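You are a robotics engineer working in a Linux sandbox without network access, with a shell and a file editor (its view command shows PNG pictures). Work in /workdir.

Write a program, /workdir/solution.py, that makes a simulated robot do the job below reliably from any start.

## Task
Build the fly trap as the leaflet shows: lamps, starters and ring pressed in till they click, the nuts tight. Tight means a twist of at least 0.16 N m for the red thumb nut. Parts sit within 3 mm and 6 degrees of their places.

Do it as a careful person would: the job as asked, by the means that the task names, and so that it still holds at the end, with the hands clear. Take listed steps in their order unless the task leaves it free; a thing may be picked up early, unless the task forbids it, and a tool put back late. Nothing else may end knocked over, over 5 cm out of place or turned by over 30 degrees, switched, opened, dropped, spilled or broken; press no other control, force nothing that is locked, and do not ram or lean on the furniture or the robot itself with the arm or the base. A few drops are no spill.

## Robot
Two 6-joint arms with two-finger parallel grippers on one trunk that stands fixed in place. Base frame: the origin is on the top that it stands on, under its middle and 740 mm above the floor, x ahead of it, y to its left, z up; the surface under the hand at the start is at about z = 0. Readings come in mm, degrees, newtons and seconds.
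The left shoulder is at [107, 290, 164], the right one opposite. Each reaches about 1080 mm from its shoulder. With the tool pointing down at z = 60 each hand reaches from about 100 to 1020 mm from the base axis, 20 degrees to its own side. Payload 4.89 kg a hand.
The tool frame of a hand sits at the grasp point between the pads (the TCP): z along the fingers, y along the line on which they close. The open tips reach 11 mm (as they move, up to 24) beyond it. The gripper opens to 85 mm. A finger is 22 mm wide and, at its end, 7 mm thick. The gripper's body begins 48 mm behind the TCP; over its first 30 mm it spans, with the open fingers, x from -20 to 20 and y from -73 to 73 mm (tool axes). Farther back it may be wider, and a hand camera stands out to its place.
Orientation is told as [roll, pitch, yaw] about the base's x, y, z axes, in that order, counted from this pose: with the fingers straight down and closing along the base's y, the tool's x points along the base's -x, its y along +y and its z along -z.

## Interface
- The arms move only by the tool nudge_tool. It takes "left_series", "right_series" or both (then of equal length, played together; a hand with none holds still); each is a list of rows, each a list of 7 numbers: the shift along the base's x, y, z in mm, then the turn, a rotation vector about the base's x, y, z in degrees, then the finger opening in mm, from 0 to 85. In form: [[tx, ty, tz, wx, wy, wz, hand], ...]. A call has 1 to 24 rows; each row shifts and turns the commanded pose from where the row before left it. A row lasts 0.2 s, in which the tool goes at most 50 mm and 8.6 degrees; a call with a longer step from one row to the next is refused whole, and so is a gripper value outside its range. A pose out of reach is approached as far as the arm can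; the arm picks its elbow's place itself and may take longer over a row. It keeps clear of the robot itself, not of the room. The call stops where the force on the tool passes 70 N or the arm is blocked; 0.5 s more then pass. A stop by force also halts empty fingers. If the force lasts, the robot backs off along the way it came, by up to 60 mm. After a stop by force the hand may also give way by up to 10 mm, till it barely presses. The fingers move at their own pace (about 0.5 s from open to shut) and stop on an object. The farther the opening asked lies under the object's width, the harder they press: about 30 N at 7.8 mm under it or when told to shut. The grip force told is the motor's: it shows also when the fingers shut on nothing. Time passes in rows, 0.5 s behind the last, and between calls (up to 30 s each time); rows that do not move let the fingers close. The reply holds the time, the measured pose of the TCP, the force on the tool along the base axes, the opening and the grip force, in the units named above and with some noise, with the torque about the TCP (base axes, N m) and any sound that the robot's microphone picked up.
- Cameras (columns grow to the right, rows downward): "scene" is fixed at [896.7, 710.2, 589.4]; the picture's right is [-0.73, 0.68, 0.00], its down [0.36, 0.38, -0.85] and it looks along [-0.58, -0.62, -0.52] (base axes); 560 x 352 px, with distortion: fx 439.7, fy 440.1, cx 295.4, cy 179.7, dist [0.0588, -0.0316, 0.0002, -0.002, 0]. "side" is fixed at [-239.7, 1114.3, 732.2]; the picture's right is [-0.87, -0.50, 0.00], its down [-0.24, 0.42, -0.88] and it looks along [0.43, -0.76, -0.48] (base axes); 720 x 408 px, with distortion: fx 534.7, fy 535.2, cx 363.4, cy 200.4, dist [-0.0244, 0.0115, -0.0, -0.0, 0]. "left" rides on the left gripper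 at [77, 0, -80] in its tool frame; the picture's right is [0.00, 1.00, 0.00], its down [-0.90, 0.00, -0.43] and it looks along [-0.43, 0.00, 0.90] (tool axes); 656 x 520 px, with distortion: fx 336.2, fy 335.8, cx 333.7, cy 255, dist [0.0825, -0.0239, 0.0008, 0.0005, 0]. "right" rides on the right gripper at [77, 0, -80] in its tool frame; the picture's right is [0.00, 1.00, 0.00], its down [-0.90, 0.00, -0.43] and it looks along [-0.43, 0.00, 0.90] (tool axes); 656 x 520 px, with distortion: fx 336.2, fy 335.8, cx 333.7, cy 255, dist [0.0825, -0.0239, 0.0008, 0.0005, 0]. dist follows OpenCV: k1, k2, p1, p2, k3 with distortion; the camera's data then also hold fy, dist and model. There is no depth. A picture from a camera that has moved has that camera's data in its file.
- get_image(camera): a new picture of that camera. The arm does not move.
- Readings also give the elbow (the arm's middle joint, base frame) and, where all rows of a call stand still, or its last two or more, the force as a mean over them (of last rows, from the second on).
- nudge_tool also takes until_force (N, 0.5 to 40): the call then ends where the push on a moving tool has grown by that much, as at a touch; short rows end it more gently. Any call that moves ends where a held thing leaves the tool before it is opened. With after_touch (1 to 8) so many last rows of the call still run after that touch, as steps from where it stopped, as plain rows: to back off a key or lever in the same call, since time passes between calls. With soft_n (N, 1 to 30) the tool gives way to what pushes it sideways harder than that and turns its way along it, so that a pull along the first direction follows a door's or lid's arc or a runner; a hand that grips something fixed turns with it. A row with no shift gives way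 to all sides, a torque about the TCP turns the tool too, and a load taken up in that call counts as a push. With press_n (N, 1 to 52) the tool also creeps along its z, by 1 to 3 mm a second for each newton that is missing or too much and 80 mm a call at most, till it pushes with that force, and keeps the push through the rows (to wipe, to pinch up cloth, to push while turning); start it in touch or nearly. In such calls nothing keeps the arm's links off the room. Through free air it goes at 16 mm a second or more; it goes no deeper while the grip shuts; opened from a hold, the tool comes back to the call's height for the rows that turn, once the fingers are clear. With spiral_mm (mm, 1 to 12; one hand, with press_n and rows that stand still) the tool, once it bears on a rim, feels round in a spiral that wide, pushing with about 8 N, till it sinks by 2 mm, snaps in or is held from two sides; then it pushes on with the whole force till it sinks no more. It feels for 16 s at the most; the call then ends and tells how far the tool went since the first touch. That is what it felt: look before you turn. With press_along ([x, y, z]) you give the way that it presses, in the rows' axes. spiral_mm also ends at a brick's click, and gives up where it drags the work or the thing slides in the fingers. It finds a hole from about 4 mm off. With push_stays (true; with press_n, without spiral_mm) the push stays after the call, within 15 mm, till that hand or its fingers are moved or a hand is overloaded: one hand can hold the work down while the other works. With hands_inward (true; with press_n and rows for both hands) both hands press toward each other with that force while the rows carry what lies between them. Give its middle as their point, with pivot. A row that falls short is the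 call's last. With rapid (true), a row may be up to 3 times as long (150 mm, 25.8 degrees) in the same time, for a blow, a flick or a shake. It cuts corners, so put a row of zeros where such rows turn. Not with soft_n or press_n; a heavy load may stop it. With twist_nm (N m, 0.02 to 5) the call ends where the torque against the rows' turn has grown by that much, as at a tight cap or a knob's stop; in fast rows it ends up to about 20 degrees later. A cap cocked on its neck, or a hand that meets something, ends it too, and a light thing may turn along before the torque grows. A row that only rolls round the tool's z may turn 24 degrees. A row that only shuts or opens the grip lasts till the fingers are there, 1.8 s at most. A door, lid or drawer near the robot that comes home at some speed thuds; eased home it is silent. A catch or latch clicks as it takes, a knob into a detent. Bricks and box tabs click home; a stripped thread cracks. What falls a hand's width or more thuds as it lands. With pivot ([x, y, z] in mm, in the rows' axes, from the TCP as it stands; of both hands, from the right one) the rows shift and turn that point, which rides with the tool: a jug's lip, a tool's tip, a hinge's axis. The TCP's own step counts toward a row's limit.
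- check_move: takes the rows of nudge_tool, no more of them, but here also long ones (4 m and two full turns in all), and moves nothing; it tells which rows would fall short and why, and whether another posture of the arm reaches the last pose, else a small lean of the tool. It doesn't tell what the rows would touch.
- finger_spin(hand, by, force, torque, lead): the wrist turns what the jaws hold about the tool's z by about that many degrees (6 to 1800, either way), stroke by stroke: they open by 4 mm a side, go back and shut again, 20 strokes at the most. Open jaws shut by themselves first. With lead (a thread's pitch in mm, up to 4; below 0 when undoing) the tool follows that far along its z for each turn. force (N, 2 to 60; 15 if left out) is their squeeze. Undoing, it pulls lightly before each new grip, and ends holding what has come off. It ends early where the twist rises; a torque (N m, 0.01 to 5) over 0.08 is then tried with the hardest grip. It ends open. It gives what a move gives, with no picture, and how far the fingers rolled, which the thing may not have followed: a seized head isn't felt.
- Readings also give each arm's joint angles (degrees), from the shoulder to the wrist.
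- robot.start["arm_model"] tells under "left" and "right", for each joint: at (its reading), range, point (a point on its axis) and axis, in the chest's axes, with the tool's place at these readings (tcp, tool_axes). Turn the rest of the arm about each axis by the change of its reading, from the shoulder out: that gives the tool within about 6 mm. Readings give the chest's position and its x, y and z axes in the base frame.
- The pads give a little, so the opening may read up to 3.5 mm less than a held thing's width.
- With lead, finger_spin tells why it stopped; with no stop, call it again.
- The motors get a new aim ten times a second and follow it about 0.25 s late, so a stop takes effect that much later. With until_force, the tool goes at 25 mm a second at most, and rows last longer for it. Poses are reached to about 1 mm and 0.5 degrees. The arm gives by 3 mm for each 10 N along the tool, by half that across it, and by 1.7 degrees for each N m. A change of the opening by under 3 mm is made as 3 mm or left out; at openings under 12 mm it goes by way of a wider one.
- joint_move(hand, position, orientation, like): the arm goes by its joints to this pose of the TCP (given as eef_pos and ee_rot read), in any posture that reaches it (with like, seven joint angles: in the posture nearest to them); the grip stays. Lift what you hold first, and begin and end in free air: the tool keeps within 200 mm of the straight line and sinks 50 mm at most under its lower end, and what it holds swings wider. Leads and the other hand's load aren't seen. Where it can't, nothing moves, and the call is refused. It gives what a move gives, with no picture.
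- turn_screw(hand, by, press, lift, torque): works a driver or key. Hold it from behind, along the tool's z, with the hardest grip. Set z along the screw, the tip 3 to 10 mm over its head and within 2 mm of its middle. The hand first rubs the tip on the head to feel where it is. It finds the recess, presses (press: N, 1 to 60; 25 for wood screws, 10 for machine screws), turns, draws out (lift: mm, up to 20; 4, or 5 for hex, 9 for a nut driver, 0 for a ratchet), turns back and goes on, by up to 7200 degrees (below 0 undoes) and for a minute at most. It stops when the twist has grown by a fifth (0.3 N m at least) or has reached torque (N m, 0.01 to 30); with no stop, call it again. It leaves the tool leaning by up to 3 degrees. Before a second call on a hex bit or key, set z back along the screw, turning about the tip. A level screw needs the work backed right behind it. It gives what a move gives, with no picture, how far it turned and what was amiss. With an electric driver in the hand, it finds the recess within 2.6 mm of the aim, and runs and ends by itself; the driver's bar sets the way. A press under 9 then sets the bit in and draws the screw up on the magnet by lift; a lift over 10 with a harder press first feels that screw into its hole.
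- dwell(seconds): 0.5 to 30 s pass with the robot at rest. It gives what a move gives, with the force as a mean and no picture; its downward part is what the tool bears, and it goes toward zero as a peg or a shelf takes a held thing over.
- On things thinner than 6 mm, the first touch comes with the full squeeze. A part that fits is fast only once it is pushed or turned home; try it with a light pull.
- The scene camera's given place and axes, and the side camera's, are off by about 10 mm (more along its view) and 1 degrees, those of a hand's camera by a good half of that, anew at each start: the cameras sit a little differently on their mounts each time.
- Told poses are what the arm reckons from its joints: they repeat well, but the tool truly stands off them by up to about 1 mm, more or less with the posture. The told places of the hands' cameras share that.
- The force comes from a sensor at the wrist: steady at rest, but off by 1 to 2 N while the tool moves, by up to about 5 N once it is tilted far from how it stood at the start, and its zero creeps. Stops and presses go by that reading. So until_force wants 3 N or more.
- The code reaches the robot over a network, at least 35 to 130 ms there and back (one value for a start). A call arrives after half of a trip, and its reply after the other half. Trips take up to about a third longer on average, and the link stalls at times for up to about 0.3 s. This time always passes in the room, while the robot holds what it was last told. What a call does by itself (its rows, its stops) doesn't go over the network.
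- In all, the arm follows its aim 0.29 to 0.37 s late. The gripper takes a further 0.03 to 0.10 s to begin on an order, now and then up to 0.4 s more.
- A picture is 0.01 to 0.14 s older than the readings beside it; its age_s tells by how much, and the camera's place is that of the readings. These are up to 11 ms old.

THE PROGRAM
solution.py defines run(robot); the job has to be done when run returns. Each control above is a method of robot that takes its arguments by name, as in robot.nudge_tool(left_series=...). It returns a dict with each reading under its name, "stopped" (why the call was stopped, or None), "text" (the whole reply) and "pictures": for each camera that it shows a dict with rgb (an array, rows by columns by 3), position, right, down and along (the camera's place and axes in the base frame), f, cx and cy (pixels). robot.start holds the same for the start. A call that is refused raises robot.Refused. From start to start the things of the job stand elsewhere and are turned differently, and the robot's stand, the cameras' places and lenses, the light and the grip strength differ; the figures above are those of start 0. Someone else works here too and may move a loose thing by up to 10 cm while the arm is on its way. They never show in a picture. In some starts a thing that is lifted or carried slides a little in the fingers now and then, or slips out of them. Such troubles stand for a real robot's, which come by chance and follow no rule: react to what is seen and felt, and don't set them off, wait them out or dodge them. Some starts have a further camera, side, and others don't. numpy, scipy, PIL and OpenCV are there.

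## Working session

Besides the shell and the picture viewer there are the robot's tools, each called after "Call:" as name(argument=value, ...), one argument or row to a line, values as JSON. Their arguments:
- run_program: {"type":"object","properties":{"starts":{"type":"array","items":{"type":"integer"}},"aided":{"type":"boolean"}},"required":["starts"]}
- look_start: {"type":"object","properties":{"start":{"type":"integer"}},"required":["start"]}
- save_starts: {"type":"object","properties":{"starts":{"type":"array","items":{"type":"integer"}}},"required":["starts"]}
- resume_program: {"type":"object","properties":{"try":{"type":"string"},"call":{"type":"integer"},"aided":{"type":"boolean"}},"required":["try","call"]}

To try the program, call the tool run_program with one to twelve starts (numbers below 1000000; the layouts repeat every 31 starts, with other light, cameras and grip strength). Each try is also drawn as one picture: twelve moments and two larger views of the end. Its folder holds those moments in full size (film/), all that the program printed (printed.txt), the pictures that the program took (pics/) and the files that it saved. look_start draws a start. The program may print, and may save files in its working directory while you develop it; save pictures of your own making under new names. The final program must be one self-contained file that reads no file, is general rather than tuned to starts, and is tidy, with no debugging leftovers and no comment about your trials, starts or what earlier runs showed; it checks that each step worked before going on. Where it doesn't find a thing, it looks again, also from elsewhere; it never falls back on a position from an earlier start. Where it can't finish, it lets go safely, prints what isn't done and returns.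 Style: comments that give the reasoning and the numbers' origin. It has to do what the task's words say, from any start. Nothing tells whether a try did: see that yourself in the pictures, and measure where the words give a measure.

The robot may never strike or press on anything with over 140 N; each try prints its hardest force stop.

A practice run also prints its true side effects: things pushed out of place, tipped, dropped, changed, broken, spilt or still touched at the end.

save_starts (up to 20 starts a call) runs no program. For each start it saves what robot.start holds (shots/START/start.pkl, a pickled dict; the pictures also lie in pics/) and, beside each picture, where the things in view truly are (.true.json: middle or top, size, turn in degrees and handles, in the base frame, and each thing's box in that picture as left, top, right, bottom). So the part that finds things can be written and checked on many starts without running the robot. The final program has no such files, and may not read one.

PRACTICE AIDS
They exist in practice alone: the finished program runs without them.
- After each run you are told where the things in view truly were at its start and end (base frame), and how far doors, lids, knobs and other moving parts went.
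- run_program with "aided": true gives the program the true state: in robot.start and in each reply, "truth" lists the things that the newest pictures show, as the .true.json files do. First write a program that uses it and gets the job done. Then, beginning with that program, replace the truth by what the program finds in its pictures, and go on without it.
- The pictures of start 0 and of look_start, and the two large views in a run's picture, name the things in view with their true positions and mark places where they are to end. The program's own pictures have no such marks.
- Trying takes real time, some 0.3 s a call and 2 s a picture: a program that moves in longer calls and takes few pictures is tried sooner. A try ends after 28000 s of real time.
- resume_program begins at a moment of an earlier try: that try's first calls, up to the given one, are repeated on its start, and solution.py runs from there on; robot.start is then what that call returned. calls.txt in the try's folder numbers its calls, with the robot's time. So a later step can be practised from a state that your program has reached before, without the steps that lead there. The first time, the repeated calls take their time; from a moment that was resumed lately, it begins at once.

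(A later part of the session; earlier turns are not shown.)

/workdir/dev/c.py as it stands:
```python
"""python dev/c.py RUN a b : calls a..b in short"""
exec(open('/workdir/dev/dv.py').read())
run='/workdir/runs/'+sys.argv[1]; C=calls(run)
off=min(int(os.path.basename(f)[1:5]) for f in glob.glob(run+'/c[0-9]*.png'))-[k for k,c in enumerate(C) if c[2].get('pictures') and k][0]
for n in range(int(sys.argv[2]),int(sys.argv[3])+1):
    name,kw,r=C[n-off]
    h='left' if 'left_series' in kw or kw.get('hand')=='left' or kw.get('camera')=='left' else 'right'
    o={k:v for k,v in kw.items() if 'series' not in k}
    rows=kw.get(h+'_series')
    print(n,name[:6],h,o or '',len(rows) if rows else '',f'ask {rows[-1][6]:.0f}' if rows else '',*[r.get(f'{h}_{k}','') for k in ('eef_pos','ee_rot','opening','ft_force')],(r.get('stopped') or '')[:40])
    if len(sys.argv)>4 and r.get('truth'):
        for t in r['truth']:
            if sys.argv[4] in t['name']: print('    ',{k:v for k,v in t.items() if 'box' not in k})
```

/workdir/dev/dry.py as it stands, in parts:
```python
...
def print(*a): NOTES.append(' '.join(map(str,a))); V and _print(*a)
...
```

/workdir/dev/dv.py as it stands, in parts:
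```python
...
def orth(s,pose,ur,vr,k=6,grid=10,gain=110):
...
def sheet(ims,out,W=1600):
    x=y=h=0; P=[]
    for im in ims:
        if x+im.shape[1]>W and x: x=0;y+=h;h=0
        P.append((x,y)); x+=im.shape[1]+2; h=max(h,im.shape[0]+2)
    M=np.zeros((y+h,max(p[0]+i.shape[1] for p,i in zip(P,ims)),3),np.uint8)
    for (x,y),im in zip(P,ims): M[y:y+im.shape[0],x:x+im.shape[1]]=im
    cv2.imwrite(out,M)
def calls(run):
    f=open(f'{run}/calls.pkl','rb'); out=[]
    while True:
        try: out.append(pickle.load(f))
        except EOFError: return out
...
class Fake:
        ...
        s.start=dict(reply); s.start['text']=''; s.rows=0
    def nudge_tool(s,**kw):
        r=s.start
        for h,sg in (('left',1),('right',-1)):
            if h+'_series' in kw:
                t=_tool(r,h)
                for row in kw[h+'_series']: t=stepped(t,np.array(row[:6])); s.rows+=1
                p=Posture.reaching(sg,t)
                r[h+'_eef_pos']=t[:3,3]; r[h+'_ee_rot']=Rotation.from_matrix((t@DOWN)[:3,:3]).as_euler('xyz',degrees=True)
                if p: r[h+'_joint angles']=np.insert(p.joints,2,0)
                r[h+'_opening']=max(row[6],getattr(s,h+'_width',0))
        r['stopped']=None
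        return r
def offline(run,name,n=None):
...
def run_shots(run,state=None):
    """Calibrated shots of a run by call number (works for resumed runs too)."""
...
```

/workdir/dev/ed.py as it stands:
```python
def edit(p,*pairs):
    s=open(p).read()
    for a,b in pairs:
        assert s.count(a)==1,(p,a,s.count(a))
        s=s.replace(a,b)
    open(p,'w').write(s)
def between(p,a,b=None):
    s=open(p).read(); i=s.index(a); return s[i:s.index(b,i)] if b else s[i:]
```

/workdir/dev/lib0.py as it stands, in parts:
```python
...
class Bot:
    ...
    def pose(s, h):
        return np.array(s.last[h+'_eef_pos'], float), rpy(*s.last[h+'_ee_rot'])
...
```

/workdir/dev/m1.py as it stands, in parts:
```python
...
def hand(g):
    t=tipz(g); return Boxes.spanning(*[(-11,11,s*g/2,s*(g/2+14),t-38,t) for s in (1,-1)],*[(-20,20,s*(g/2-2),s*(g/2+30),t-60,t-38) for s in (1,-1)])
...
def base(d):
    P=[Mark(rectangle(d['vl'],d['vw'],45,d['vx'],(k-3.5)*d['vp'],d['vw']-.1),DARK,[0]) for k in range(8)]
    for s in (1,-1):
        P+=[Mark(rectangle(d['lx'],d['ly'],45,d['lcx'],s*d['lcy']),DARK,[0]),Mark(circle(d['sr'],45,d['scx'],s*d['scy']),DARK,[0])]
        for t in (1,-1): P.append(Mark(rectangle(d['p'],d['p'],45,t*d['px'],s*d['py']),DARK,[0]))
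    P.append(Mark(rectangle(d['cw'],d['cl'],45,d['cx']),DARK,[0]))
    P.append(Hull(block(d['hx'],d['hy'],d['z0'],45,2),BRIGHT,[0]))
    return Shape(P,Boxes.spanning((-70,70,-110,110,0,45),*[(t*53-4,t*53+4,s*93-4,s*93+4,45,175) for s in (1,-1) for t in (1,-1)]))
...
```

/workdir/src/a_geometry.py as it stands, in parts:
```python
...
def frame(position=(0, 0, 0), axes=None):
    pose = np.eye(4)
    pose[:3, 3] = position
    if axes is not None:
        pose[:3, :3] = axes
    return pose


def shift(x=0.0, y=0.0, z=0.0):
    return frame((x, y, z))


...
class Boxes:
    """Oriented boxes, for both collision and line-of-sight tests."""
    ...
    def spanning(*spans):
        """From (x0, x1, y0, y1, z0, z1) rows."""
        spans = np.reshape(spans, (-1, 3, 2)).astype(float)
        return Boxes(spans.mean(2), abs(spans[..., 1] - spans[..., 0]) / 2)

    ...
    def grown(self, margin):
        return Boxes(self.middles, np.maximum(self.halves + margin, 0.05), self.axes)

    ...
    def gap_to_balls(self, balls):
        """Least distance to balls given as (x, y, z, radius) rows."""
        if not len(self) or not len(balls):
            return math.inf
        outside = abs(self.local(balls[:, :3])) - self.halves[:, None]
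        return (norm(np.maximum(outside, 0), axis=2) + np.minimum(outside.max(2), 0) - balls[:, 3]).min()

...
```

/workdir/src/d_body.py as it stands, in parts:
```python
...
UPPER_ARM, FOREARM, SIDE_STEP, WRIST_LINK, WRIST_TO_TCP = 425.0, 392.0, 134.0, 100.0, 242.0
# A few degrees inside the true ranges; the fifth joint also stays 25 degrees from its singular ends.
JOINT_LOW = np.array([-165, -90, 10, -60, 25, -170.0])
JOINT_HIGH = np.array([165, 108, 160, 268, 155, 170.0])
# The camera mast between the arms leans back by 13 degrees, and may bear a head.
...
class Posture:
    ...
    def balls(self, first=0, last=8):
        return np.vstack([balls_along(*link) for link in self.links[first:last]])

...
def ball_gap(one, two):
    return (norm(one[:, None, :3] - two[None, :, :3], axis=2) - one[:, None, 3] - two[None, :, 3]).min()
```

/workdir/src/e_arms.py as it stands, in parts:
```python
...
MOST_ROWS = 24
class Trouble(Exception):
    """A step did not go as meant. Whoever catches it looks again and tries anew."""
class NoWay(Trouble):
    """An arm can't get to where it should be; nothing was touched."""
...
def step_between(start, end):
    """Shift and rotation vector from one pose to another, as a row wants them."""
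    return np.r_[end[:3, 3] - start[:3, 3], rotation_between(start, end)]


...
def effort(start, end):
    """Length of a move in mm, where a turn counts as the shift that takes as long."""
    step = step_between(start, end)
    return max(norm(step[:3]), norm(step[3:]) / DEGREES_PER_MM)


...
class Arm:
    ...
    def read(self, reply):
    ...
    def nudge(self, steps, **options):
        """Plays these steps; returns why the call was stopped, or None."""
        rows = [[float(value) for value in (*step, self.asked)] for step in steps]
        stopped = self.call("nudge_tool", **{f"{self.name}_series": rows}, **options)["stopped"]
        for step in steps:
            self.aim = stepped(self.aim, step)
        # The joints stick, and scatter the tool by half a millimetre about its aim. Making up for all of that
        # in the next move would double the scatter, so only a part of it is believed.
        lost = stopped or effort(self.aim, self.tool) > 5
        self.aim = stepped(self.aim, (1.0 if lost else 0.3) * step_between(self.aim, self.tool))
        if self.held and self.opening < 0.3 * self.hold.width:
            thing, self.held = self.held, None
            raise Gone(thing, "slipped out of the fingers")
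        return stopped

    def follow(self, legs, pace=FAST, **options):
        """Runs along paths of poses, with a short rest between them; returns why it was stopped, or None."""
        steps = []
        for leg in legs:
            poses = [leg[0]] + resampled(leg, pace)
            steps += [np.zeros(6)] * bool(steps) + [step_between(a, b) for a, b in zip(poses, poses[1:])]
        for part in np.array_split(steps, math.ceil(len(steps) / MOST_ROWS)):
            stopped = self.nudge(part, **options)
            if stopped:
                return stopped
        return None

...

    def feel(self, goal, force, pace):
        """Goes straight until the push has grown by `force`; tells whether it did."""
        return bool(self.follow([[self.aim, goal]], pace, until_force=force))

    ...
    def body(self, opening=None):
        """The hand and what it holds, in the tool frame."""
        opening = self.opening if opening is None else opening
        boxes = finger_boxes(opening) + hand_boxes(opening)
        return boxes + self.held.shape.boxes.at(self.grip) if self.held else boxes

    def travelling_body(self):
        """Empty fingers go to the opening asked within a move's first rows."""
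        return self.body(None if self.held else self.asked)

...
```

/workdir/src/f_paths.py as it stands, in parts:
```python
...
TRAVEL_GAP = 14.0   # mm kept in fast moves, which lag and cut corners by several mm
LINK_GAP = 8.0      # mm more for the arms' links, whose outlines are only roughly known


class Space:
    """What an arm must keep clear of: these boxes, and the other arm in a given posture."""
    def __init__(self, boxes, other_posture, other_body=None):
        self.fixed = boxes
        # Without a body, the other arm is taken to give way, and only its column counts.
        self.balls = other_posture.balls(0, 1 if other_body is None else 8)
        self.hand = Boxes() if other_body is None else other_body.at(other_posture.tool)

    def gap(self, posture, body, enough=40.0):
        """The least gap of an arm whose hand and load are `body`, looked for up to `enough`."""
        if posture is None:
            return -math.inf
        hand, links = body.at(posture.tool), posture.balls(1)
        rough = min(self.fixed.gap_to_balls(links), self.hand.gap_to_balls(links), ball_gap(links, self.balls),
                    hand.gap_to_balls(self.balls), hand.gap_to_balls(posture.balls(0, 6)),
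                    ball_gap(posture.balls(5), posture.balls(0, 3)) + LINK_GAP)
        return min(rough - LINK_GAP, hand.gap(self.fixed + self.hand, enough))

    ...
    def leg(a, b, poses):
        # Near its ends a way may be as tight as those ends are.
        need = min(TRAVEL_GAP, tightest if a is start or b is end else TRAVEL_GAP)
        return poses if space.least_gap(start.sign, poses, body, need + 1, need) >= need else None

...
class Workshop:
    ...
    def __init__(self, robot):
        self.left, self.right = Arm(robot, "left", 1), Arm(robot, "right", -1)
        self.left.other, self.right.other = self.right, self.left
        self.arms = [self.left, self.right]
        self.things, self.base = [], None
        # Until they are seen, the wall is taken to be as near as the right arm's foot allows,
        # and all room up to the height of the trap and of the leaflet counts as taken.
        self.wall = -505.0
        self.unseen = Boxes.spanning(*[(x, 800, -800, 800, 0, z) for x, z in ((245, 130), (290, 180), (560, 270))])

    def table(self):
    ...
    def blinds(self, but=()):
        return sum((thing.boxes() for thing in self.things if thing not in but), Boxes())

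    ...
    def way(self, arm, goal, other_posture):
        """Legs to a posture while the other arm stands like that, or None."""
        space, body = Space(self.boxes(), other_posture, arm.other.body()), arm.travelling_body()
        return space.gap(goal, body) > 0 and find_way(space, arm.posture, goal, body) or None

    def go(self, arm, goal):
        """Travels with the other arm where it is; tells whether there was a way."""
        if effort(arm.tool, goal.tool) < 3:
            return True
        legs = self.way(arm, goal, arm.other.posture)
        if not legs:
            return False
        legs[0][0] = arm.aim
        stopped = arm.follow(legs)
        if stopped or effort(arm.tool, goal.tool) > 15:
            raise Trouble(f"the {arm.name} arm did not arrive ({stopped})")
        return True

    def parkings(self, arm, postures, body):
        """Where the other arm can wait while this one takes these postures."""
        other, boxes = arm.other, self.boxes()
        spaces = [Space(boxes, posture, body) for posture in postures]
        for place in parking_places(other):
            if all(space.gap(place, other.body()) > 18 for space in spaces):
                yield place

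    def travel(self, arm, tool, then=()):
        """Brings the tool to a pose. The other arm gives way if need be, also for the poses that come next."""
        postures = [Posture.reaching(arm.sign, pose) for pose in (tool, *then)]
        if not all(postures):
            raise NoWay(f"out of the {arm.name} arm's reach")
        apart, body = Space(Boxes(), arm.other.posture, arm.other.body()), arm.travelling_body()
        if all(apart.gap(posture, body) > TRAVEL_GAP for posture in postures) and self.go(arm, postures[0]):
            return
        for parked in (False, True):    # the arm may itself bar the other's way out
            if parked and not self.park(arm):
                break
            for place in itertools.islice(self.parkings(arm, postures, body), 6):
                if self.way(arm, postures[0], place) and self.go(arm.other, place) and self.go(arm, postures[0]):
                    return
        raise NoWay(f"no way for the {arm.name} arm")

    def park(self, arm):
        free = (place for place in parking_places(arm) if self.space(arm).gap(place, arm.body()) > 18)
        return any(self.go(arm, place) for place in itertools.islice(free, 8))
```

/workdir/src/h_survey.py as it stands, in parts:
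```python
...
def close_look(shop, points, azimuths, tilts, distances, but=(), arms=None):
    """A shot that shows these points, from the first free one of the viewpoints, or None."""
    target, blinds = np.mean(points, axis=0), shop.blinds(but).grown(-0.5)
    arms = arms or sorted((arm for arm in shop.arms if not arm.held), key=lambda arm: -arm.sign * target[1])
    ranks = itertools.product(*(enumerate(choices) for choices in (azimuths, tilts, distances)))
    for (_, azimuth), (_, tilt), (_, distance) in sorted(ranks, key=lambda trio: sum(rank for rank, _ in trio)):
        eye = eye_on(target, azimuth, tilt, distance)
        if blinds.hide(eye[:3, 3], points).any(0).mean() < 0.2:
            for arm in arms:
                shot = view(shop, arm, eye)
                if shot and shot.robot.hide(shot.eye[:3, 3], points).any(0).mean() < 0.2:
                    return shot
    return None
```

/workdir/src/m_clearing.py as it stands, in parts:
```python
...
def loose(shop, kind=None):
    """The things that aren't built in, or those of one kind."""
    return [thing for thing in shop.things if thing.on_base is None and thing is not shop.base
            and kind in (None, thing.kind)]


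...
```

View /workdir/runs/024_start6/f0437_fit_trap_437.jpg

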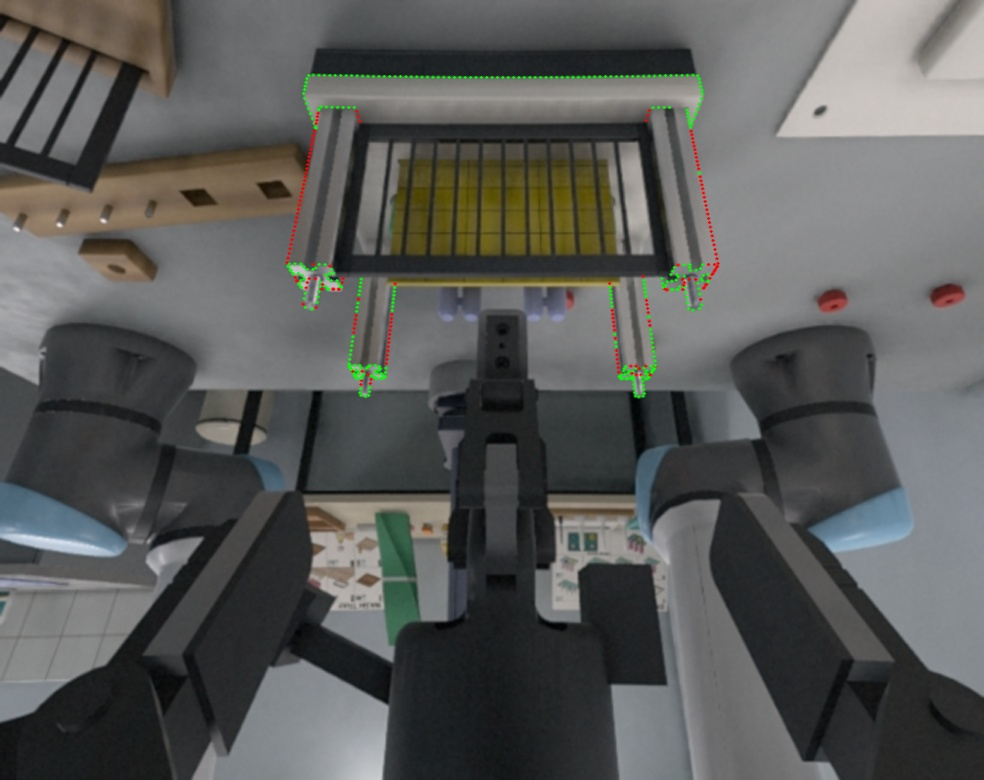

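```bash
cd /workdir; cat src/b_edges.py
```

```text
# ----------------------------------------------------------------------------
# Shapes and their edges in a picture
# ----------------------------------------------------------------------------
# A tint weighs R, G, B (the table reads 1, 1, 1) so that the inside of an edge scores higher than the
# outside. A fourth entry of 1 accepts an edge of either sense, where the background can be anything.
DARK = (-0.33, -0.34, -0.33, 0)
BRIGHT = (0.33, 0.34, 0.33, 0)
GREY = (0.33, 0.34, 0.33, 1)
GREEN = (-1.0, 1.3, -0.3, 0)
RED = (0.7, -0.7, 0.0, 0)
ORANGE = (0.7, -0.2, -0.5, 0)
YELLOW = (-0.3, 0.8, -0.5, 0)
BLUE = (-0.8, -0.2, 1.0, 0)


def along_polygon(corners, step):
    """Points about `step` apart on a closed polygon, with the way that it runs there."""
    ways = np.roll(corners, -1, 0) - corners
    lengths = norm(ways, axis=1)
    ends = np.cumsum(lengths)
    count = max(8, int(ends[-1] / step))
    at = (np.arange(count) + 0.5) * ends[-1] / count
    side = np.searchsorted(ends, at)
    tangents = unit(ways[side])
    return corners[side] + tangents * (at - ends[side] + lengths[side])[:, None], tangents


class Hull:
    """The outline of a convex piece. `own` lists the shape's boxes that the piece itself fills."""

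    def __init__(self, points, tint, own=()):
        self.points, self.tint, self.own = np.asarray(points, float), tint, own

    def edges(self, eye, step):
        middle = self.points.mean(0)
        ahead = unit(middle - eye)
        right = unit(np.cross(ahead, np.eye(3)[abs(ahead).argmin()]))
        seen = (self.points - eye) @ np.array([right, np.cross(ahead, right), ahead]).T
        if seen[:, 2].min() < 5:
            return np.zeros((3, 0, 3))
        rim = cv2.convexHull((seen[:, :2] / seen[:, 2:] * 1000).astype(np.float32), returnPoints=False).ravel()
        points, tangents = along_polygon(self.points[rim], step)
        # Stretches that run almost along the line of sight shrink to a dot in the picture.
        normals = np.cross(tangents, unit(points - eye))
        keep = norm(normals, axis=1) > 0.35
        normals = unit(normals) * np.sign(((points - middle) * normals).sum(1))[:, None]
        return points[keep], tangents[keep], normals[keep]


class Tube:
    """Both outlines of a round bar or ring, given points on its middle line."""

    def __init__(self, line, radius, tint, own=()):
        self.line, self.radius, self.tint, self.own = np.asarray(line, float), radius, tint, own

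    def edges(self, eye, step):
        tangents = unit(np.gradient(self.line, axis=0))
        normals = np.cross(tangents, unit(self.line - eye))
        keep = norm(normals, axis=1) > 0.2
        keep[np.arange(len(keep)) % max(1, round(step / norm(self.line[1] - self.line[0]))) > 0] = False
        line, tangents, normals = self.line[keep], tangents[keep], unit(normals[keep])
        normals = np.vstack([normals, -normals])
        return np.vstack([line, line]) + normals * self.radius, np.vstack([tangents, tangents]), normals


class Mark:
    """A closed, flat outline on a face: a hole's rim or a print. It runs anticlockwise as seen from outside."""

    def __init__(self, corners, tint, own=()):
        self.corners, self.tint, self.own = np.asarray(corners, float), tint, own
        self.facing = unit(np.cross(self.corners, np.roll(self.corners, -1, 0)).sum(0))

    def edges(self, eye, step):
        points, tangents = along_polygon(self.corners, step)
        keep = unit(eye - points) @ self.facing > 0.2
        return points[keep], tangents[keep], np.cross(tangents, self.facing)[keep]


def circle(radius, z, x=0.0, y=0.0, count=24):
    angles = np.arange(count) * 2 * math.pi / count
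    return np.c_[x + radius * np.cos(angles), y + radius * np.sin(angles), np.full(count, z)]


def rectangle(half_x, half_y, z, x=0.0, y=0.0, radius=0.0):
    arcs = circle(radius, z, count=12)[[[0, 1, 2, 3], [3, 4, 5, 6], [6, 7, 8, 9], [9, 10, 11, 0]]]
    signs = np.array([[1, 1, 0], [-1, 1, 0], [-1, -1, 0], [1, -1, 0]])
    points = arcs + (signs * [half_x - radius, half_y - radius, 0] + [x, y, 0])[:, None]
    return points.reshape(-1, 3) if radius else points[:, 0]


def block(half_x, half_y, z0, z1, radius=0.0, x=0.0, y=0.0):
    """Corner points of a box whose edges are rounded by `radius`."""
    levels = [(z0, 1.0), (z0 + 0.3 * radius, 0.3), (z0 + radius, 0.0),
              (z1 - radius, 0.0), (z1 - 0.3 * radius, 0.3), (z1, 1.0)] if radius else [(z0, 0), (z1, 0)]
    return np.vstack([rectangle(half_x - k * radius, half_y - k * radius, z, x, y, radius * (1 - k))
                      for z, k in levels])


def lathe(*profile, x=0.0, y=0.0):
    """Points of a round body from (radius, z) pairs."""
    return np.vstack([circle(radius, z, x, y) for radius, z in profile])


def upright(z0, z1, x=0.0, y=0.0):
    return np.linspace((x, y, z0), (x, y, z1), int(z1 - z0) + 1)


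class Shape:
    """What a thing looks like (pieces) and the room that it takes (boxes)."""

    def __init__(self, pieces, boxes):
        self.pieces, self.boxes = pieces, boxes

    def edges(self, eye, step):
        """Points, tangents, outward normals and tints of the edges that the shape itself leaves in view."""
        found = []
        for piece in self.pieces:
            points, tangents, normals = piece.edges(eye, step)
            others = self.boxes[[k for k in range(len(self.boxes)) if k not in piece.own]]
            # An outline that has more of the shape right behind it doesn't show the tint's contrast.
            behind = 1.0 if isinstance(piece, Mark) else 9.0
            keep = ~others.hide(eye, points + 0.7 * normals, behind).any(0)
            found.append(np.c_[points, tangents, normals, np.tile(piece.tint, (len(points), 1))][keep])
        found = np.vstack(found)
        return found[:, :3], found[:, 3:6], found[:, 6:9], found[:, 9:]


class Shot:
    """A hand camera's picture, with colours scaled so that the grey table reads about 1, 1, 1."""

    def __init__(self, picture, eye, tool, opening):
        self.eye, self.tool, self.opening = eye, tool, opening
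        self.lens = np.array([[picture["f"], 0, picture["cx"]],
                              [0, picture.get("fy", picture["f"]), picture["cy"]], [0, 0, 1.0]])
        self.distortion = np.array(picture.get("dist", np.zeros(5)), float)
        rgb = picture["rgb"].astype(np.float32)
        some = rgb[::4, ::4].reshape(-1, 3)
        greyish = some[(some.min(1) > 0.62 * some.max(1)) & (some.min(1) > 40)]
        white = np.median(greyish, 0) if len(greyish) > 200 else np.full(3, 90.0)
        self.rgb = cv2.GaussianBlur(rgb / white.astype(np.float32), (0, 0), 0.6)
        self.height, self.width = rgb.shape[:2]

    def pixels(self, seen):
        """Pixels of points given in the camera's frame (OpenCV's lens model)."""
        depth = np.maximum(seen[..., 2], 1e-3)
        # Beyond a slope of 1.5 a point is far outside the picture, where the polynomial folds back.
        x, y = np.clip(seen[..., 0] / depth, -1.5, 1.5), np.clip(seen[..., 1] / depth, -1.5, 1.5)
        k1, k2, p1, p2, k3 = self.distortion
        r2 = np.minimum(x * x + y * y, 2.0)
        radial = 1 + r2 * (k1 + r2 * (k2 + r2 * k3))
        u = x * radial + 2 * p1 * x * y + p2 * (r2 + 2 * x * x)
        v = y * radial + p1 * (r2 + 2 * y * y) + 2 * p2 * x * y
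        return np.stack([u * self.lens[0, 0] + self.lens[0, 2], v * self.lens[1, 1] + self.lens[1, 2]], -1)

    def project(self, points):
        return self.pixels(apply(inv(self.eye), points))

    def rays(self, pixels):
        flat = cv2.undistortPoints(np.reshape(pixels, (-1, 1, 2)).astype(float), self.lens, self.distortion)
        return np.c_[flat.reshape(-1, 2), np.ones(len(flat))] @ self.eye[:3, :3].T

    def on_level(self, pixels, z):
        rays = self.rays(pixels)
        return self.eye[:3, 3] + rays * (z - self.eye[2, 3]) / np.minimum(rays[:, 2:], -1e-3)

    def inside(self, pixels, border):
        return ((pixels > border) & (pixels < np.array([self.width, self.height]) - 1 - border)).all(-1)

    def colours(self, pixels):
        pixels = pixels.astype(np.float32)
        return cv2.remap(self.rgb, pixels[..., 0], pixels[..., 1], cv2.INTER_CUBIC, borderMode=cv2.BORDER_REPLICATE)


class Trace:
    """A shape's edge points in one shot, each with the edge strength found along its normal."""
    STEP = 0.5    # px between samples along a normal

    def __init__(self, shot, shape, place, blinds, values, reach):
        self.shot, self.place = shot, place
        seen_from = place(values)
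        eye = inv(seen_from)[:3, 3]
        spacing = 3.0 * max(norm(shape.boxes.middles.mean(0) - eye), 80.0) / shot.lens[0, 0]
        points, tangents, normals, tints = shape.edges(eye, spacing)
        seen = apply(seen_from, points)
        pixels = shot.pixels(seen)
        keep = shot.inside(pixels, 4) & (seen[:, 2] > 20) & ~blinds.hide(np.zeros(3), seen).any(0)
        self.points, self.start, tints = points[keep], pixels[keep], tints[keep]
        along = unit(self.pixels(values, tangents[keep] * 0.1) - self.start)
        outward = self.pixels(values, normals[keep] * 0.1) - self.start
        self.normals = unit(outward - along * (outward * along).sum(1, keepdims=True))
        self.offsets = np.arange(-reach, reach + 0.01, self.STEP)
        self.strength = np.zeros((len(self.points), len(self.offsets)))
        if len(self.points):
            wider = np.arange(-reach - 1, reach + 1.01, self.STEP)
            spots = self.start[:, None] + self.normals[:, None] * wider[:, None]
            colours = sum(shot.colours(spots + k * along[:, None]) for k in (-1, 0, 1)) / 3
            # In the shade the same edge has less contrast, so it counts up to twice.
            level = (colours * tints[:, None, :3]).sum(2) / np.clip(colours.max(2).max(1, keepdims=True), 0.5, 1)
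            fall = level[:, :-4] + level[:, 1:-3] - level[:, 3:-1] - level[:, 4:]
            self.strength = np.where(tints[:, 3:] > 0, abs(fall), fall) / 2

    def pixels(self, values, offsets=0.0):
        return self.shot.pixels(apply(self.place(values), self.points + offsets))

    def moved(self, values):
        """How far each point has moved along its normal since the trace was taken."""
        return ((self.pixels(values) - self.start) * self.normals).sum(1)

    def edges(self, spread):
        """Offset of the likeliest edge for each point, to a fraction of a pixel, and a weight of 0 to 1."""
        s = self.strength
        peaks = np.zeros(s.shape, bool)
        peaks[:, 1:-1] = (s[:, 1:-1] >= s[:, :-2]) & (s[:, 1:-1] > s[:, 2:])
        merit = np.where(peaks, clearness(s) * np.exp(-0.5 * (self.offsets / spread) ** 2), 0)
        best, rows = np.clip(merit.argmax(1), 1, s.shape[1] - 2), np.arange(len(s))
        before, top, after = s[rows, best - 1], s[rows, best], s[rows, best + 1]
        fraction = np.clip(0.5 * (before - after) / np.minimum(before - 2 * top + after, -1e-6), -0.5, 0.5)
        return self.offsets[best] + fraction * self.STEP, np.where(merit.max(1) > 0, clearness(top), 0)


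def clearness(strength):
    """0 for grain (under 0.03 of the table's brightness), rising toward 1 for a plain edge."""
    above = np.maximum(strength - 0.03, 0)
    return above / (above + 0.08)


class Fit:
    """Moves shapes until their edges lie on those in the pictures.

    A job is (shot, shape, place, blinds): place(values) is the shape's pose in the camera's frame, and blinds
    are the boxes, in that frame, that may hide it. `sigma` says how far each value may stray from 0.
    `sweep` maps a few values to (range, step) for a first exhaustive search, which steps over false edges.
    """
    EDGE_NOISE = 1.0    # px; neighbouring points share their errors, so this is well above one point's scatter

    def __init__(self, jobs, sigma, sweep=None, start=None):
        self.jobs, self.sigma = jobs, np.array(sigma, float)
        self.values = np.zeros(len(sigma)) if start is None else np.array(start, float)
        self.count, self.share, self.shares, self.doubt = 0, 0.0, [0.0] * len(jobs), self.sigma
        if sweep:
            self.search(sweep)
        for reach in (4.0, 3.0, 2.0, 2.0):
            self.refine(reach)

    def trace(self, reach):
        return [Trace(*job, self.values, reach) for job in self.jobs]

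    def slopes(self, traces):
        here = np.concatenate([t.moved(self.values) for t in traces])
        nudged = [np.concatenate([t.moved(self.values + step) for t in traces])
                  for step in 0.01 * np.eye(len(self.values))]
        return here, (np.array(nudged) - here).T / 0.01

    def search(self, sweep):
        slopes = self.slopes(self.trace(1.0))[1][:, list(sweep)]
        if not len(slopes):
            return
        widest = norm(slopes * [span for span, _ in sweep.values()], axis=1)
        reach = float(min(40, math.ceil(np.percentile(widest, 90)) + 2))
        merit = clearness(np.vstack([t.strength for t in self.trace(reach)])).astype(np.float32)
        merit = cv2.GaussianBlur(merit, (7, 1), 1.2)
        grid = np.array(list(itertools.product(*[np.linspace(-span, span, 2 * round(span / step) + 1)
                                                 for span, step in sweep.values()])))
        some = np.arange(0, len(merit), 1 + len(merit) // 300)
        columns = np.rint((grid @ slopes[some].T + reach) / Trace.STEP).astype(int)
        scores = merit[some, np.clip(columns, 0, merit.shape[1] - 1)].mean(1)
        scores -= 0.01 * ((grid / [span for span, _ in sweep.values()]) ** 2).sum(1)
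        self.values[list(sweep)] += grid[scores.argmax()]

    def refine(self, reach):
        traces = self.trace(reach)
        found = [t.edges(reach / 1.5) for t in traces]
        targets, weights = (np.concatenate(column) for column in zip(*found))
        self.count = len(targets)
        if self.count < 5:
            return
        for _ in range(3):
            here, slopes = self.slopes(traces)
            trust = weights / (1 + ((targets - here) / (reach / 4)) ** 2) ** 2 / self.EDGE_NOISE ** 2
            stiffness = slopes.T @ (slopes * trust[:, None]) + np.diag(self.sigma ** -2.0)
            self.values += np.linalg.solve(stiffness, slopes.T @ (trust * (targets - here))
                                           - self.values / self.sigma ** 2)
        matched = [(abs(at - t.moved(self.values)) < 1.0) & (weight > 0.25) for t, (at, weight) in zip(traces, found)]
        self.shares = [m.mean() if len(m) else 0.0 for m in matched]
        self.share = np.concatenate(matched).mean()
        self.doubt = np.sqrt(np.diag(inv(stiffness)))
```

```bash
cd /workdir; python dev/c.py 024_start6 427 437 "wide" | cut -c1-200 | grep -v "^4.. nudge.*  2 ask"| tail -22; python dev/c.py 024_start6 488 490 "wide" | cut -c1-200; python - <<'E'
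exec(open('/workdir/dev/dv.py').read())
S=run_shots('024_start6'); shop=offline('024_start6','before11')
ims=[]
for n in (437,490):
    ims.append(orth(S[n],shop.base.pose@frame((55,0,0),np.array([[0,0,1],[1,0,0],[0,-1,0.]])),(40,110),(-170,-30),k=4))
sheet(ims,'tmp/a.png')
E
```

```text
430 nudge_ left {'until_force': np.float64(5.5)} 24 ask 0 [428.8, -50.1, 162.7] [-0.3, -0.5, -89.9] 4.0 [-0.2, -0.2, 0.1] 
     {'name': 'wide grille', 'centre': [428.0, -50.0, 105.0], 'size': [172.0, 4.0, 106.0], 'yaw': -90.0, 'tilt': 0, 'foot_top_z': [51.0, 158.0]}
     {'name': 'wide grille', 'centre': [585.0, 200.0, 59.0], 'size': [172.0, 4.0, 106.0], 'yaw': -117.0, 'tilt': 0, 'foot_top_z': [6.0, 112.0]}
431 nudge_ left {'until_force': np.float64(5.5)} 13 ask 0 [428.8, -50.3, 155.8] [-0.3, -0.2, -89.8] 4.0 [-0.2, -0.5, 0.8] stopped in row 11 (left hand): the force
     {'name': 'wide grille', 'centre': [428.0, -50.0, 98.0], 'size': [172.0, 4.0, 106.0], 'yaw': -90.0, 'tilt': 0, 'foot_top_z': [45.0, 151.0]}
     {'name': 'wide grille', 'centre': [585.0, 200.0, 59.0], 'size': [172.0, 4.0, 106.0], 'yaw': -117.0, 'tilt': 0, 'foot_top_z': [6.0, 112.0]}
432 nudge_ left  1 ask 16 [428.8, -50.3, 155.8] [-0.3, -0.2, -89.8] 16.0 [-0.3, -0.1, 0.3] 
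     {'name': 'wide grille', 'centre': [428.0, -50.0, 98.0], 'size': [172.0, 4.0, 106.0], 'yaw': -90.0, 'tilt': 0, 'foot_top_z': [45.0, 151.0]}
     {'name': 'wide grille', 'centre': [585.0, 200.0, 59.0], 'size': [172.0, 4.0, 106.0], 'yaw': -117.0, 'tilt': 0, 'foot_top_z': [6.0, 112.0]}
433 nudge_ left  6 ask 16 [428.9, -49.9, 205.5] [-0.3, -0.2, -89.8] 16.0 [0.0, -0.4, -0.4] 
     {'name': 'wide grille', 'centre': [428.0, -50.0, 98.0], 'size': [172.0, 4.0, 106.0], 'yaw': -90.0, 'tilt': 0, 'foot_top_z': [45.0, 151.0]}
     {'name': 'wide grille', 'centre': [585.0, 200.0, 59.0], 'size': [172.0, 4.0, 106.0], 'yaw': -117.0, 'tilt': 0, 'foot_top_z': [6.0, 112.0]}
     {'name': 'wide grille', 'centre': [428.0, -50.0, 98.0], 'size': [172.0, 4.0, 106.0], 'yaw': -90.0, 'tilt': 0, 'foot_top_z': [45.0, 151.0]}
     {'name': 'wide grille', 'centre': [585.0, 200.0, 59.0], 'size': [172.0, 4.0, 106.0], 'yaw': -117.0, 'tilt': 0, 'foot_top_z': [6.0, 112.0]}
435 get_im left {'camera': 'left'}       
     {'name': 'wide grille', 'centre': [428.0, -50.0, 98.0], 'size': [172.0, 4.0, 106.0], 'yaw': -90.0, 'tilt': 0, 'foot_top_z': [45.0, 151.0]}
     {'name': 'wide grille', 'centre': [585.0, 200.0, 59.0], 'size': [172.0, 4.0, 106.0], 'yaw': -117.0, 'tilt': 0, 'foot_top_z': [6.0, 112.0]}
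     {'name': 'wide grille', 'centre': [428.0, -50.0, 98.0], 'size': [172.0, 4.0, 106.0], 'yaw': -90.0, 'tilt': 0, 'foot_top_z': [45.0, 151.0]}
     {'name': 'wide grille', 'centre': [585.0, 200.0, 59.0], 'size': [172.0, 4.0, 106.0], 'yaw': -117.0, 'tilt': 0, 'foot_top_z': [6.0, 112.0]}
437 get_im right {'camera': 'right'}       
     {'name': 'wide grille', 'centre': [428.0, -50.0, 98.0], 'size': [172.0, 4.0, 106.0], 'yaw': -90.0, 'tilt': 0, 'foot_top_z': [45.0, 151.0]}
     {'name': 'wide grille', 'centre': [585.0, 200.0, 59.0], 'size': [172.0, 4.0, 106.0], 'yaw': -117.0, 'tilt': 0, 'foot_top_z': [6.0, 112.0]}
488 get_im left {'camera': 'left'}       
     {'name': 'wide grille', 'centre': [428.0, -50.0, 98.0], 'size': [172.0, 4.0, 106.0], 'yaw': -90.0, 'tilt': 0, 'foot_top_z': [45.0, 151.0]}
     {'name': 'wide grille', 'centre': [585.0, 200.0, 59.0], 'size': [172.0, 4.0, 106.0], 'yaw': -117.0, 'tilt': 0, 'foot_top_z': [6.0, 112.0]}
489 nudge_ right  2 ask 85 [532.6, -51.7, 297.6] [0.2, -39.5, 179.8] 85.1 [2.0, -1.1, -0.4] 
     {'name': 'wide grille', 'centre': [428.0, -50.0, 98.0], 'size': [172.0, 4.0, 106.0], 'yaw': -90.0, 'tilt': 0, 'foot_top_z': [45.0, 151.0]}
     {'name': 'wide grille', 'centre': [585.0, 200.0, 59.0], 'size': [172.0, 4.0, 106.0], 'yaw': -117.0, 'tilt': 0, 'foot_top_z': [6.0, 112.0]}
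490 get_im right {'camera': 'right'}       
     {'name': 'wide grille', 'centre': [428.0, -50.0, 98.0], 'size': [172.0, 4.0, 106.0], 'yaw': -90.0, 'tilt': 0, 'foot_top_z': [45.0, 151.0]}
     {'name': 'wide grille', 'centre': [585.0, 200.0, 59.0], 'size': [172.0, 4.0, 106.0], 'yaw': -117.0, 'tilt': 0, 'foot_top_z': [6.0, 112.0]}
```

View /workdir/tmp/a.png

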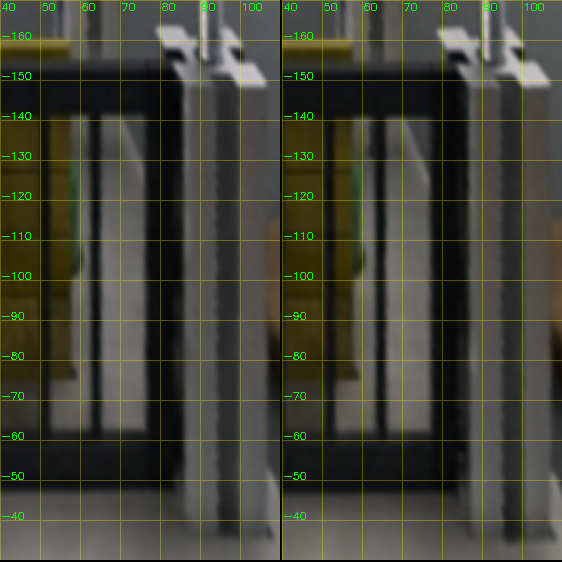

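```bash
cd /workdir; cat > tmp/t.py <<'E'
exec(open('/workdir/dev/dv.py').read())
for n in (1,4,5,6,7,8,11):
    C=calls(f'/workdir/runs/024_start{n}'); last={}
    for c in C:
        for t in c[2].get('truth',[]):
            if 'tray' in t['name']: last['tray']=t
            if 'lamp' in t['name'] and 'blue' in t['name'] and t['centre'][2]>80 and t['centre'][2]<88: last['lamp']=t
    print(n,[(k,v['centre'],v['yaw'],v['size']) for k,v in last.items()])
S=run_shots('024_start6'); shop=offline('024_start6','before0'); t=loose(shop,'tray')[0]
n=[m for m in S.numbers if m>54][0]
cv2.imwrite('tmp/a.png',orth(S[n],t.pose@shift(z=17),(-70,50),(-55,55),k=6))
E
python tmp/t.py; grep -h "stop on way to -5: out -" runs/024*/log.txt | grep "\[-[23]" | cut -c1-120
```

```text
1 [('tray', [333.0, -50.0, 16.0], -90.0, [90.0, 106.0, 20.0]), ('lamp', [367.0, -23.0, 86.0], 90.0, [36.0, 19.0, 102.0])]
4 [('tray', [333.0, 50.0, 16.0], -90.0, [90.0, 106.0, 20.0]), ('lamp', [367.0, 77.0, 86.0], 90.0, [36.0, 19.0, 102.0])]
5 [('tray', [333.0, -148.0, 16.0], -90.0, [90.0, 106.0, 20.0]), ('lamp', [367.0, -121.0, 86.0], -90.0, [36.0, 19.0, 102.0])]
6 [('tray', [331.0, -49.0, 16.0], -90.0, [90.0, 106.0, 20.0]), ('lamp', [367.0, -76.0, 86.0], -90.0, [36.0, 19.0, 102.0])]
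7 [('tray', [333.0, -50.0, 16.0], -90.0, [90.0, 106.0, 20.0]), ('lamp', [367.0, -77.0, 86.0], 90.0, [36.0, 19.0, 102.0])]
8 [('tray', [333.0, 50.0, 16.0], -90.0, [90.0, 106.0, 20.0]), ('lamp', [367.0, 77.0, 86.0], 90.0, [36.0, 19.0, 102.0])]
11 [('tray', [333.0, -50.0, 16.0], -90.0, [90.0, 106.0, 20.0]), ('lamp', [367.0, -23.0, 86.0], 90.0, [36.0, 19.0, 102.0])]
[74 119s c15]    stop on way to -5: out -1.6 [-29.36  -0.38   7.01   0.41  -0.17   0.12] F [-0.9 -0.1  0.1]
[85 157s c14]    stop on way to -5: out -2.0 [-28.95   0.31   7.35   0.08  -0.22   0.03] F [-1.  -0.3 -0.1]
[75 125s c14]    stop on way to -5: out -1.9 [-29.07   0.03   7.18  -0.11  -0.17   0.  ] F [-0.8  0.5 -0.5]
[86 159s c19]    stop on way to -5: out -2.0 [-28.98   0.72   7.11   0.2    0.23  -0.01] F [-1.3  -0.11  0.1 ]
[78 132s c15]    stop on way to -5: out -0.9 [-30.07   0.4    7.43   0.11  -0.01   0.22] F [-1.4 -0.2 -0.8]
[76 130s c14]    stop on way to -5: out -2.0 [-28.97  -0.26   6.8   -0.19   0.03   0.06] F [-0.9 -0.4  0.2]
```

View /workdir/tmp/a.png

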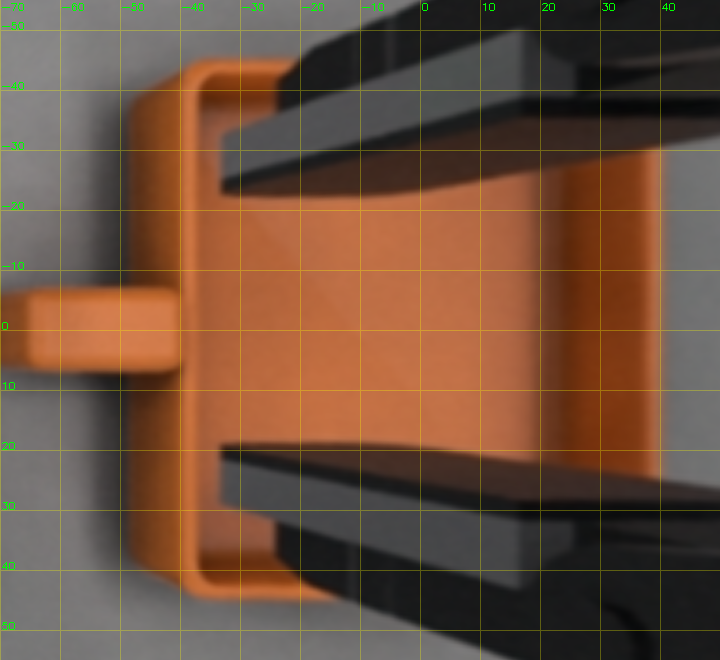

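```bash
cd /workdir; cat > tmp/e.py <<'E'
exec(open('dev/ed.py').read())
edit('src/d_body.py',
("# A few degrees inside the true ranges; the fifth joint also stays 25 degrees from its singular ends.",
 "# A few degrees inside the true ranges. The elbow stops where the wrist comes near the upper arm,\n# and the fifth joint stays 25 degrees from its singular ends."),
("[165, 108, 160, 268","[165, 108, 156, 268"))
edit('src/e_arms.py',
("        if self.held and self.opening < 0.3 * self.hold.width:",
 "        if self.held and (self.opening < 0.3 * self.hold.width or \"left the tool\" in (stopped or \"\")):"),
('''        if stopped:
            raise Trouble(f"the {self.name} arm was {stopped}")
''','''        if stopped or effort(self.tool, goal) > 10:
            raise Trouble(f"the {self.name} arm did not arrive ({stopped or 'out of reach'})")
'''),
('''    def feel(self''','''    def objection(self, poses):
        """Why the robot would fall short on its way through these poses, or "" if it wouldn't."""
        poses = [self.aim] + poses
        rows = [[float(value) for value in (*step_between(a, b), self.asked)] for a, b in zip(poses, poses[1:])]
        try:
            text = self.robot.check_move(**{f"{self.name}_series": rows})["text"]
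        except self.robot.Refused as refusal:
            return str(refusal)
        return text if "fall short" in text else ""

    def feel(self'''))
edit('src/f_paths.py',
("LINK_GAP = 8.0      # mm more for the arms' links, whose outlines are only roughly known\n",
 "LINK_GAP = 8.0      # mm more for the arms' links, whose outlines are only roughly known\n"
 "SELF_GAP = 12.0     # mm more between the robot's own parts, as check_move wants it\n"),
('''        self.balls = other_posture.balls(0, 1 if other_body is None else 8)
''','''        self.balls = other_posture.balls(0, 1)
        if other_body is not None:
            self.balls = np.vstack([self.balls, other_posture.balls(1) + [0, 0, 0, SELF_GAP]])
'''),
('''        rough = min(self.fixed.gap_to_balls(links), self.hand.gap_to_balls(links), ball_gap(links, self.balls),
                    hand.gap_to_balls(self.balls), hand.gap_to_balls(posture.balls(0, 6)),
                    ball_gap(posture.balls(5), posture.balls(0, 3)) + LINK_GAP)
''','''        rough = min(self.fixed.gap_to_balls(links), self.hand.gap_to_balls(links) - SELF_GAP,
                    ball_gap(links, self.balls), hand.gap_to_balls(self.balls),
                    hand.gap_to_balls(posture.balls(0, 6)), ball_gap(posture.balls(5), posture.balls(0, 3)))
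'''),
('''        self.unseen = Boxes.spanning(*[(x, 800, -800, 800, 0, z) for x, z in ((245, 130), (290, 180), (560, 270))])
''','''        tiles = Boxes.spanning(*[(x, 800, y, y + 200, 0, z) for x, z in ((245, 130), (290, 180), (560, 270))
                                 for y in range(-800, 800, 200)])
        shoulders = np.vstack([arm.posture.balls(0, 2) for arm in self.arms])    # where these are, nothing stands
        self.unseen = tiles[[k for k in range(len(tiles)) if tiles[[k]].gap_to_balls(shoulders) > 20]]
        self.objection = ""
'''),
(between('src/f_paths.py','    def go(self','    def parkings'),'''    def go(self, arm, goal, then=()):
        """Travels with the other arm where it is; tells whether there was a way. The robot has the last word
        on its own body, also for the tool poses that come next."""
        legs = [[arm.aim, goal.tool]] if effort(arm.tool, goal.tool) < 3 else self.way(arm, goal, arm.other.posture)
        if not legs:
            return False
        poses = [pose for leg in legs for pose in leg[1:]]
        self.objection = arm.objection(poses[::-math.ceil(len(poses) / (MOST_ROWS - len(then)))][::-1] + list(then))
        if self.objection:
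            return False
        legs[0][0] = arm.aim
        stopped = arm.follow(legs)
        if stopped or effort(arm.tool, goal.tool) > 15:
            raise Trouble(f"the {arm.name} arm did not arrive ({stopped or 'out of reach'})")
        return True

'''),
(between('src/f_paths.py','        apart, body = Space(','    def park('),'''        apart, body = Space(Boxes(), arm.other.posture, arm.other.body()), arm.travelling_body()
        self.objection = ""
        if all(apart.gap(posture, body) > 0 for posture in postures) and self.go(arm, postures[0], then):
            return
        for parked in (False, True):    # the arm may itself bar the other's way out
            if "robot's body" in self.objection or (parked and not self.park(arm)):
                break
            for place in itertools.islice(self.parkings(arm, postures, body), 6):
                if self.way(arm, postures[0], place) and self.go(arm.other, place):
                    if self.go(arm, postures[0], then):
                        return
                    if "robot's body" in self.objection:
                        break
        raise NoWay(f"no way for the {arm.name} arm")

'''))
edit('src/h_survey.py',
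("    target, blinds = np.mean(points, axis=0), shop.blinds(but).grown(-0.5)\n","    points = np.array(points, float)\n    target, blinds = points.mean(0), shop.blinds(but).grown(-0.5)\n"))
edit('dev/dv.py',("    def nudge_tool(s,**kw):","    def check_move(s,**kw): return {'text':'every row is in reach'}\n    def nudge_tool(s,**kw):"))
E
python tmp/e.py; grep -n "apart.gap" src/f_paths.py
```

```text
178:        if all(apart.gap(posture, body) > 0 for posture in postures) and self.go(arm, postures[0], then):
```

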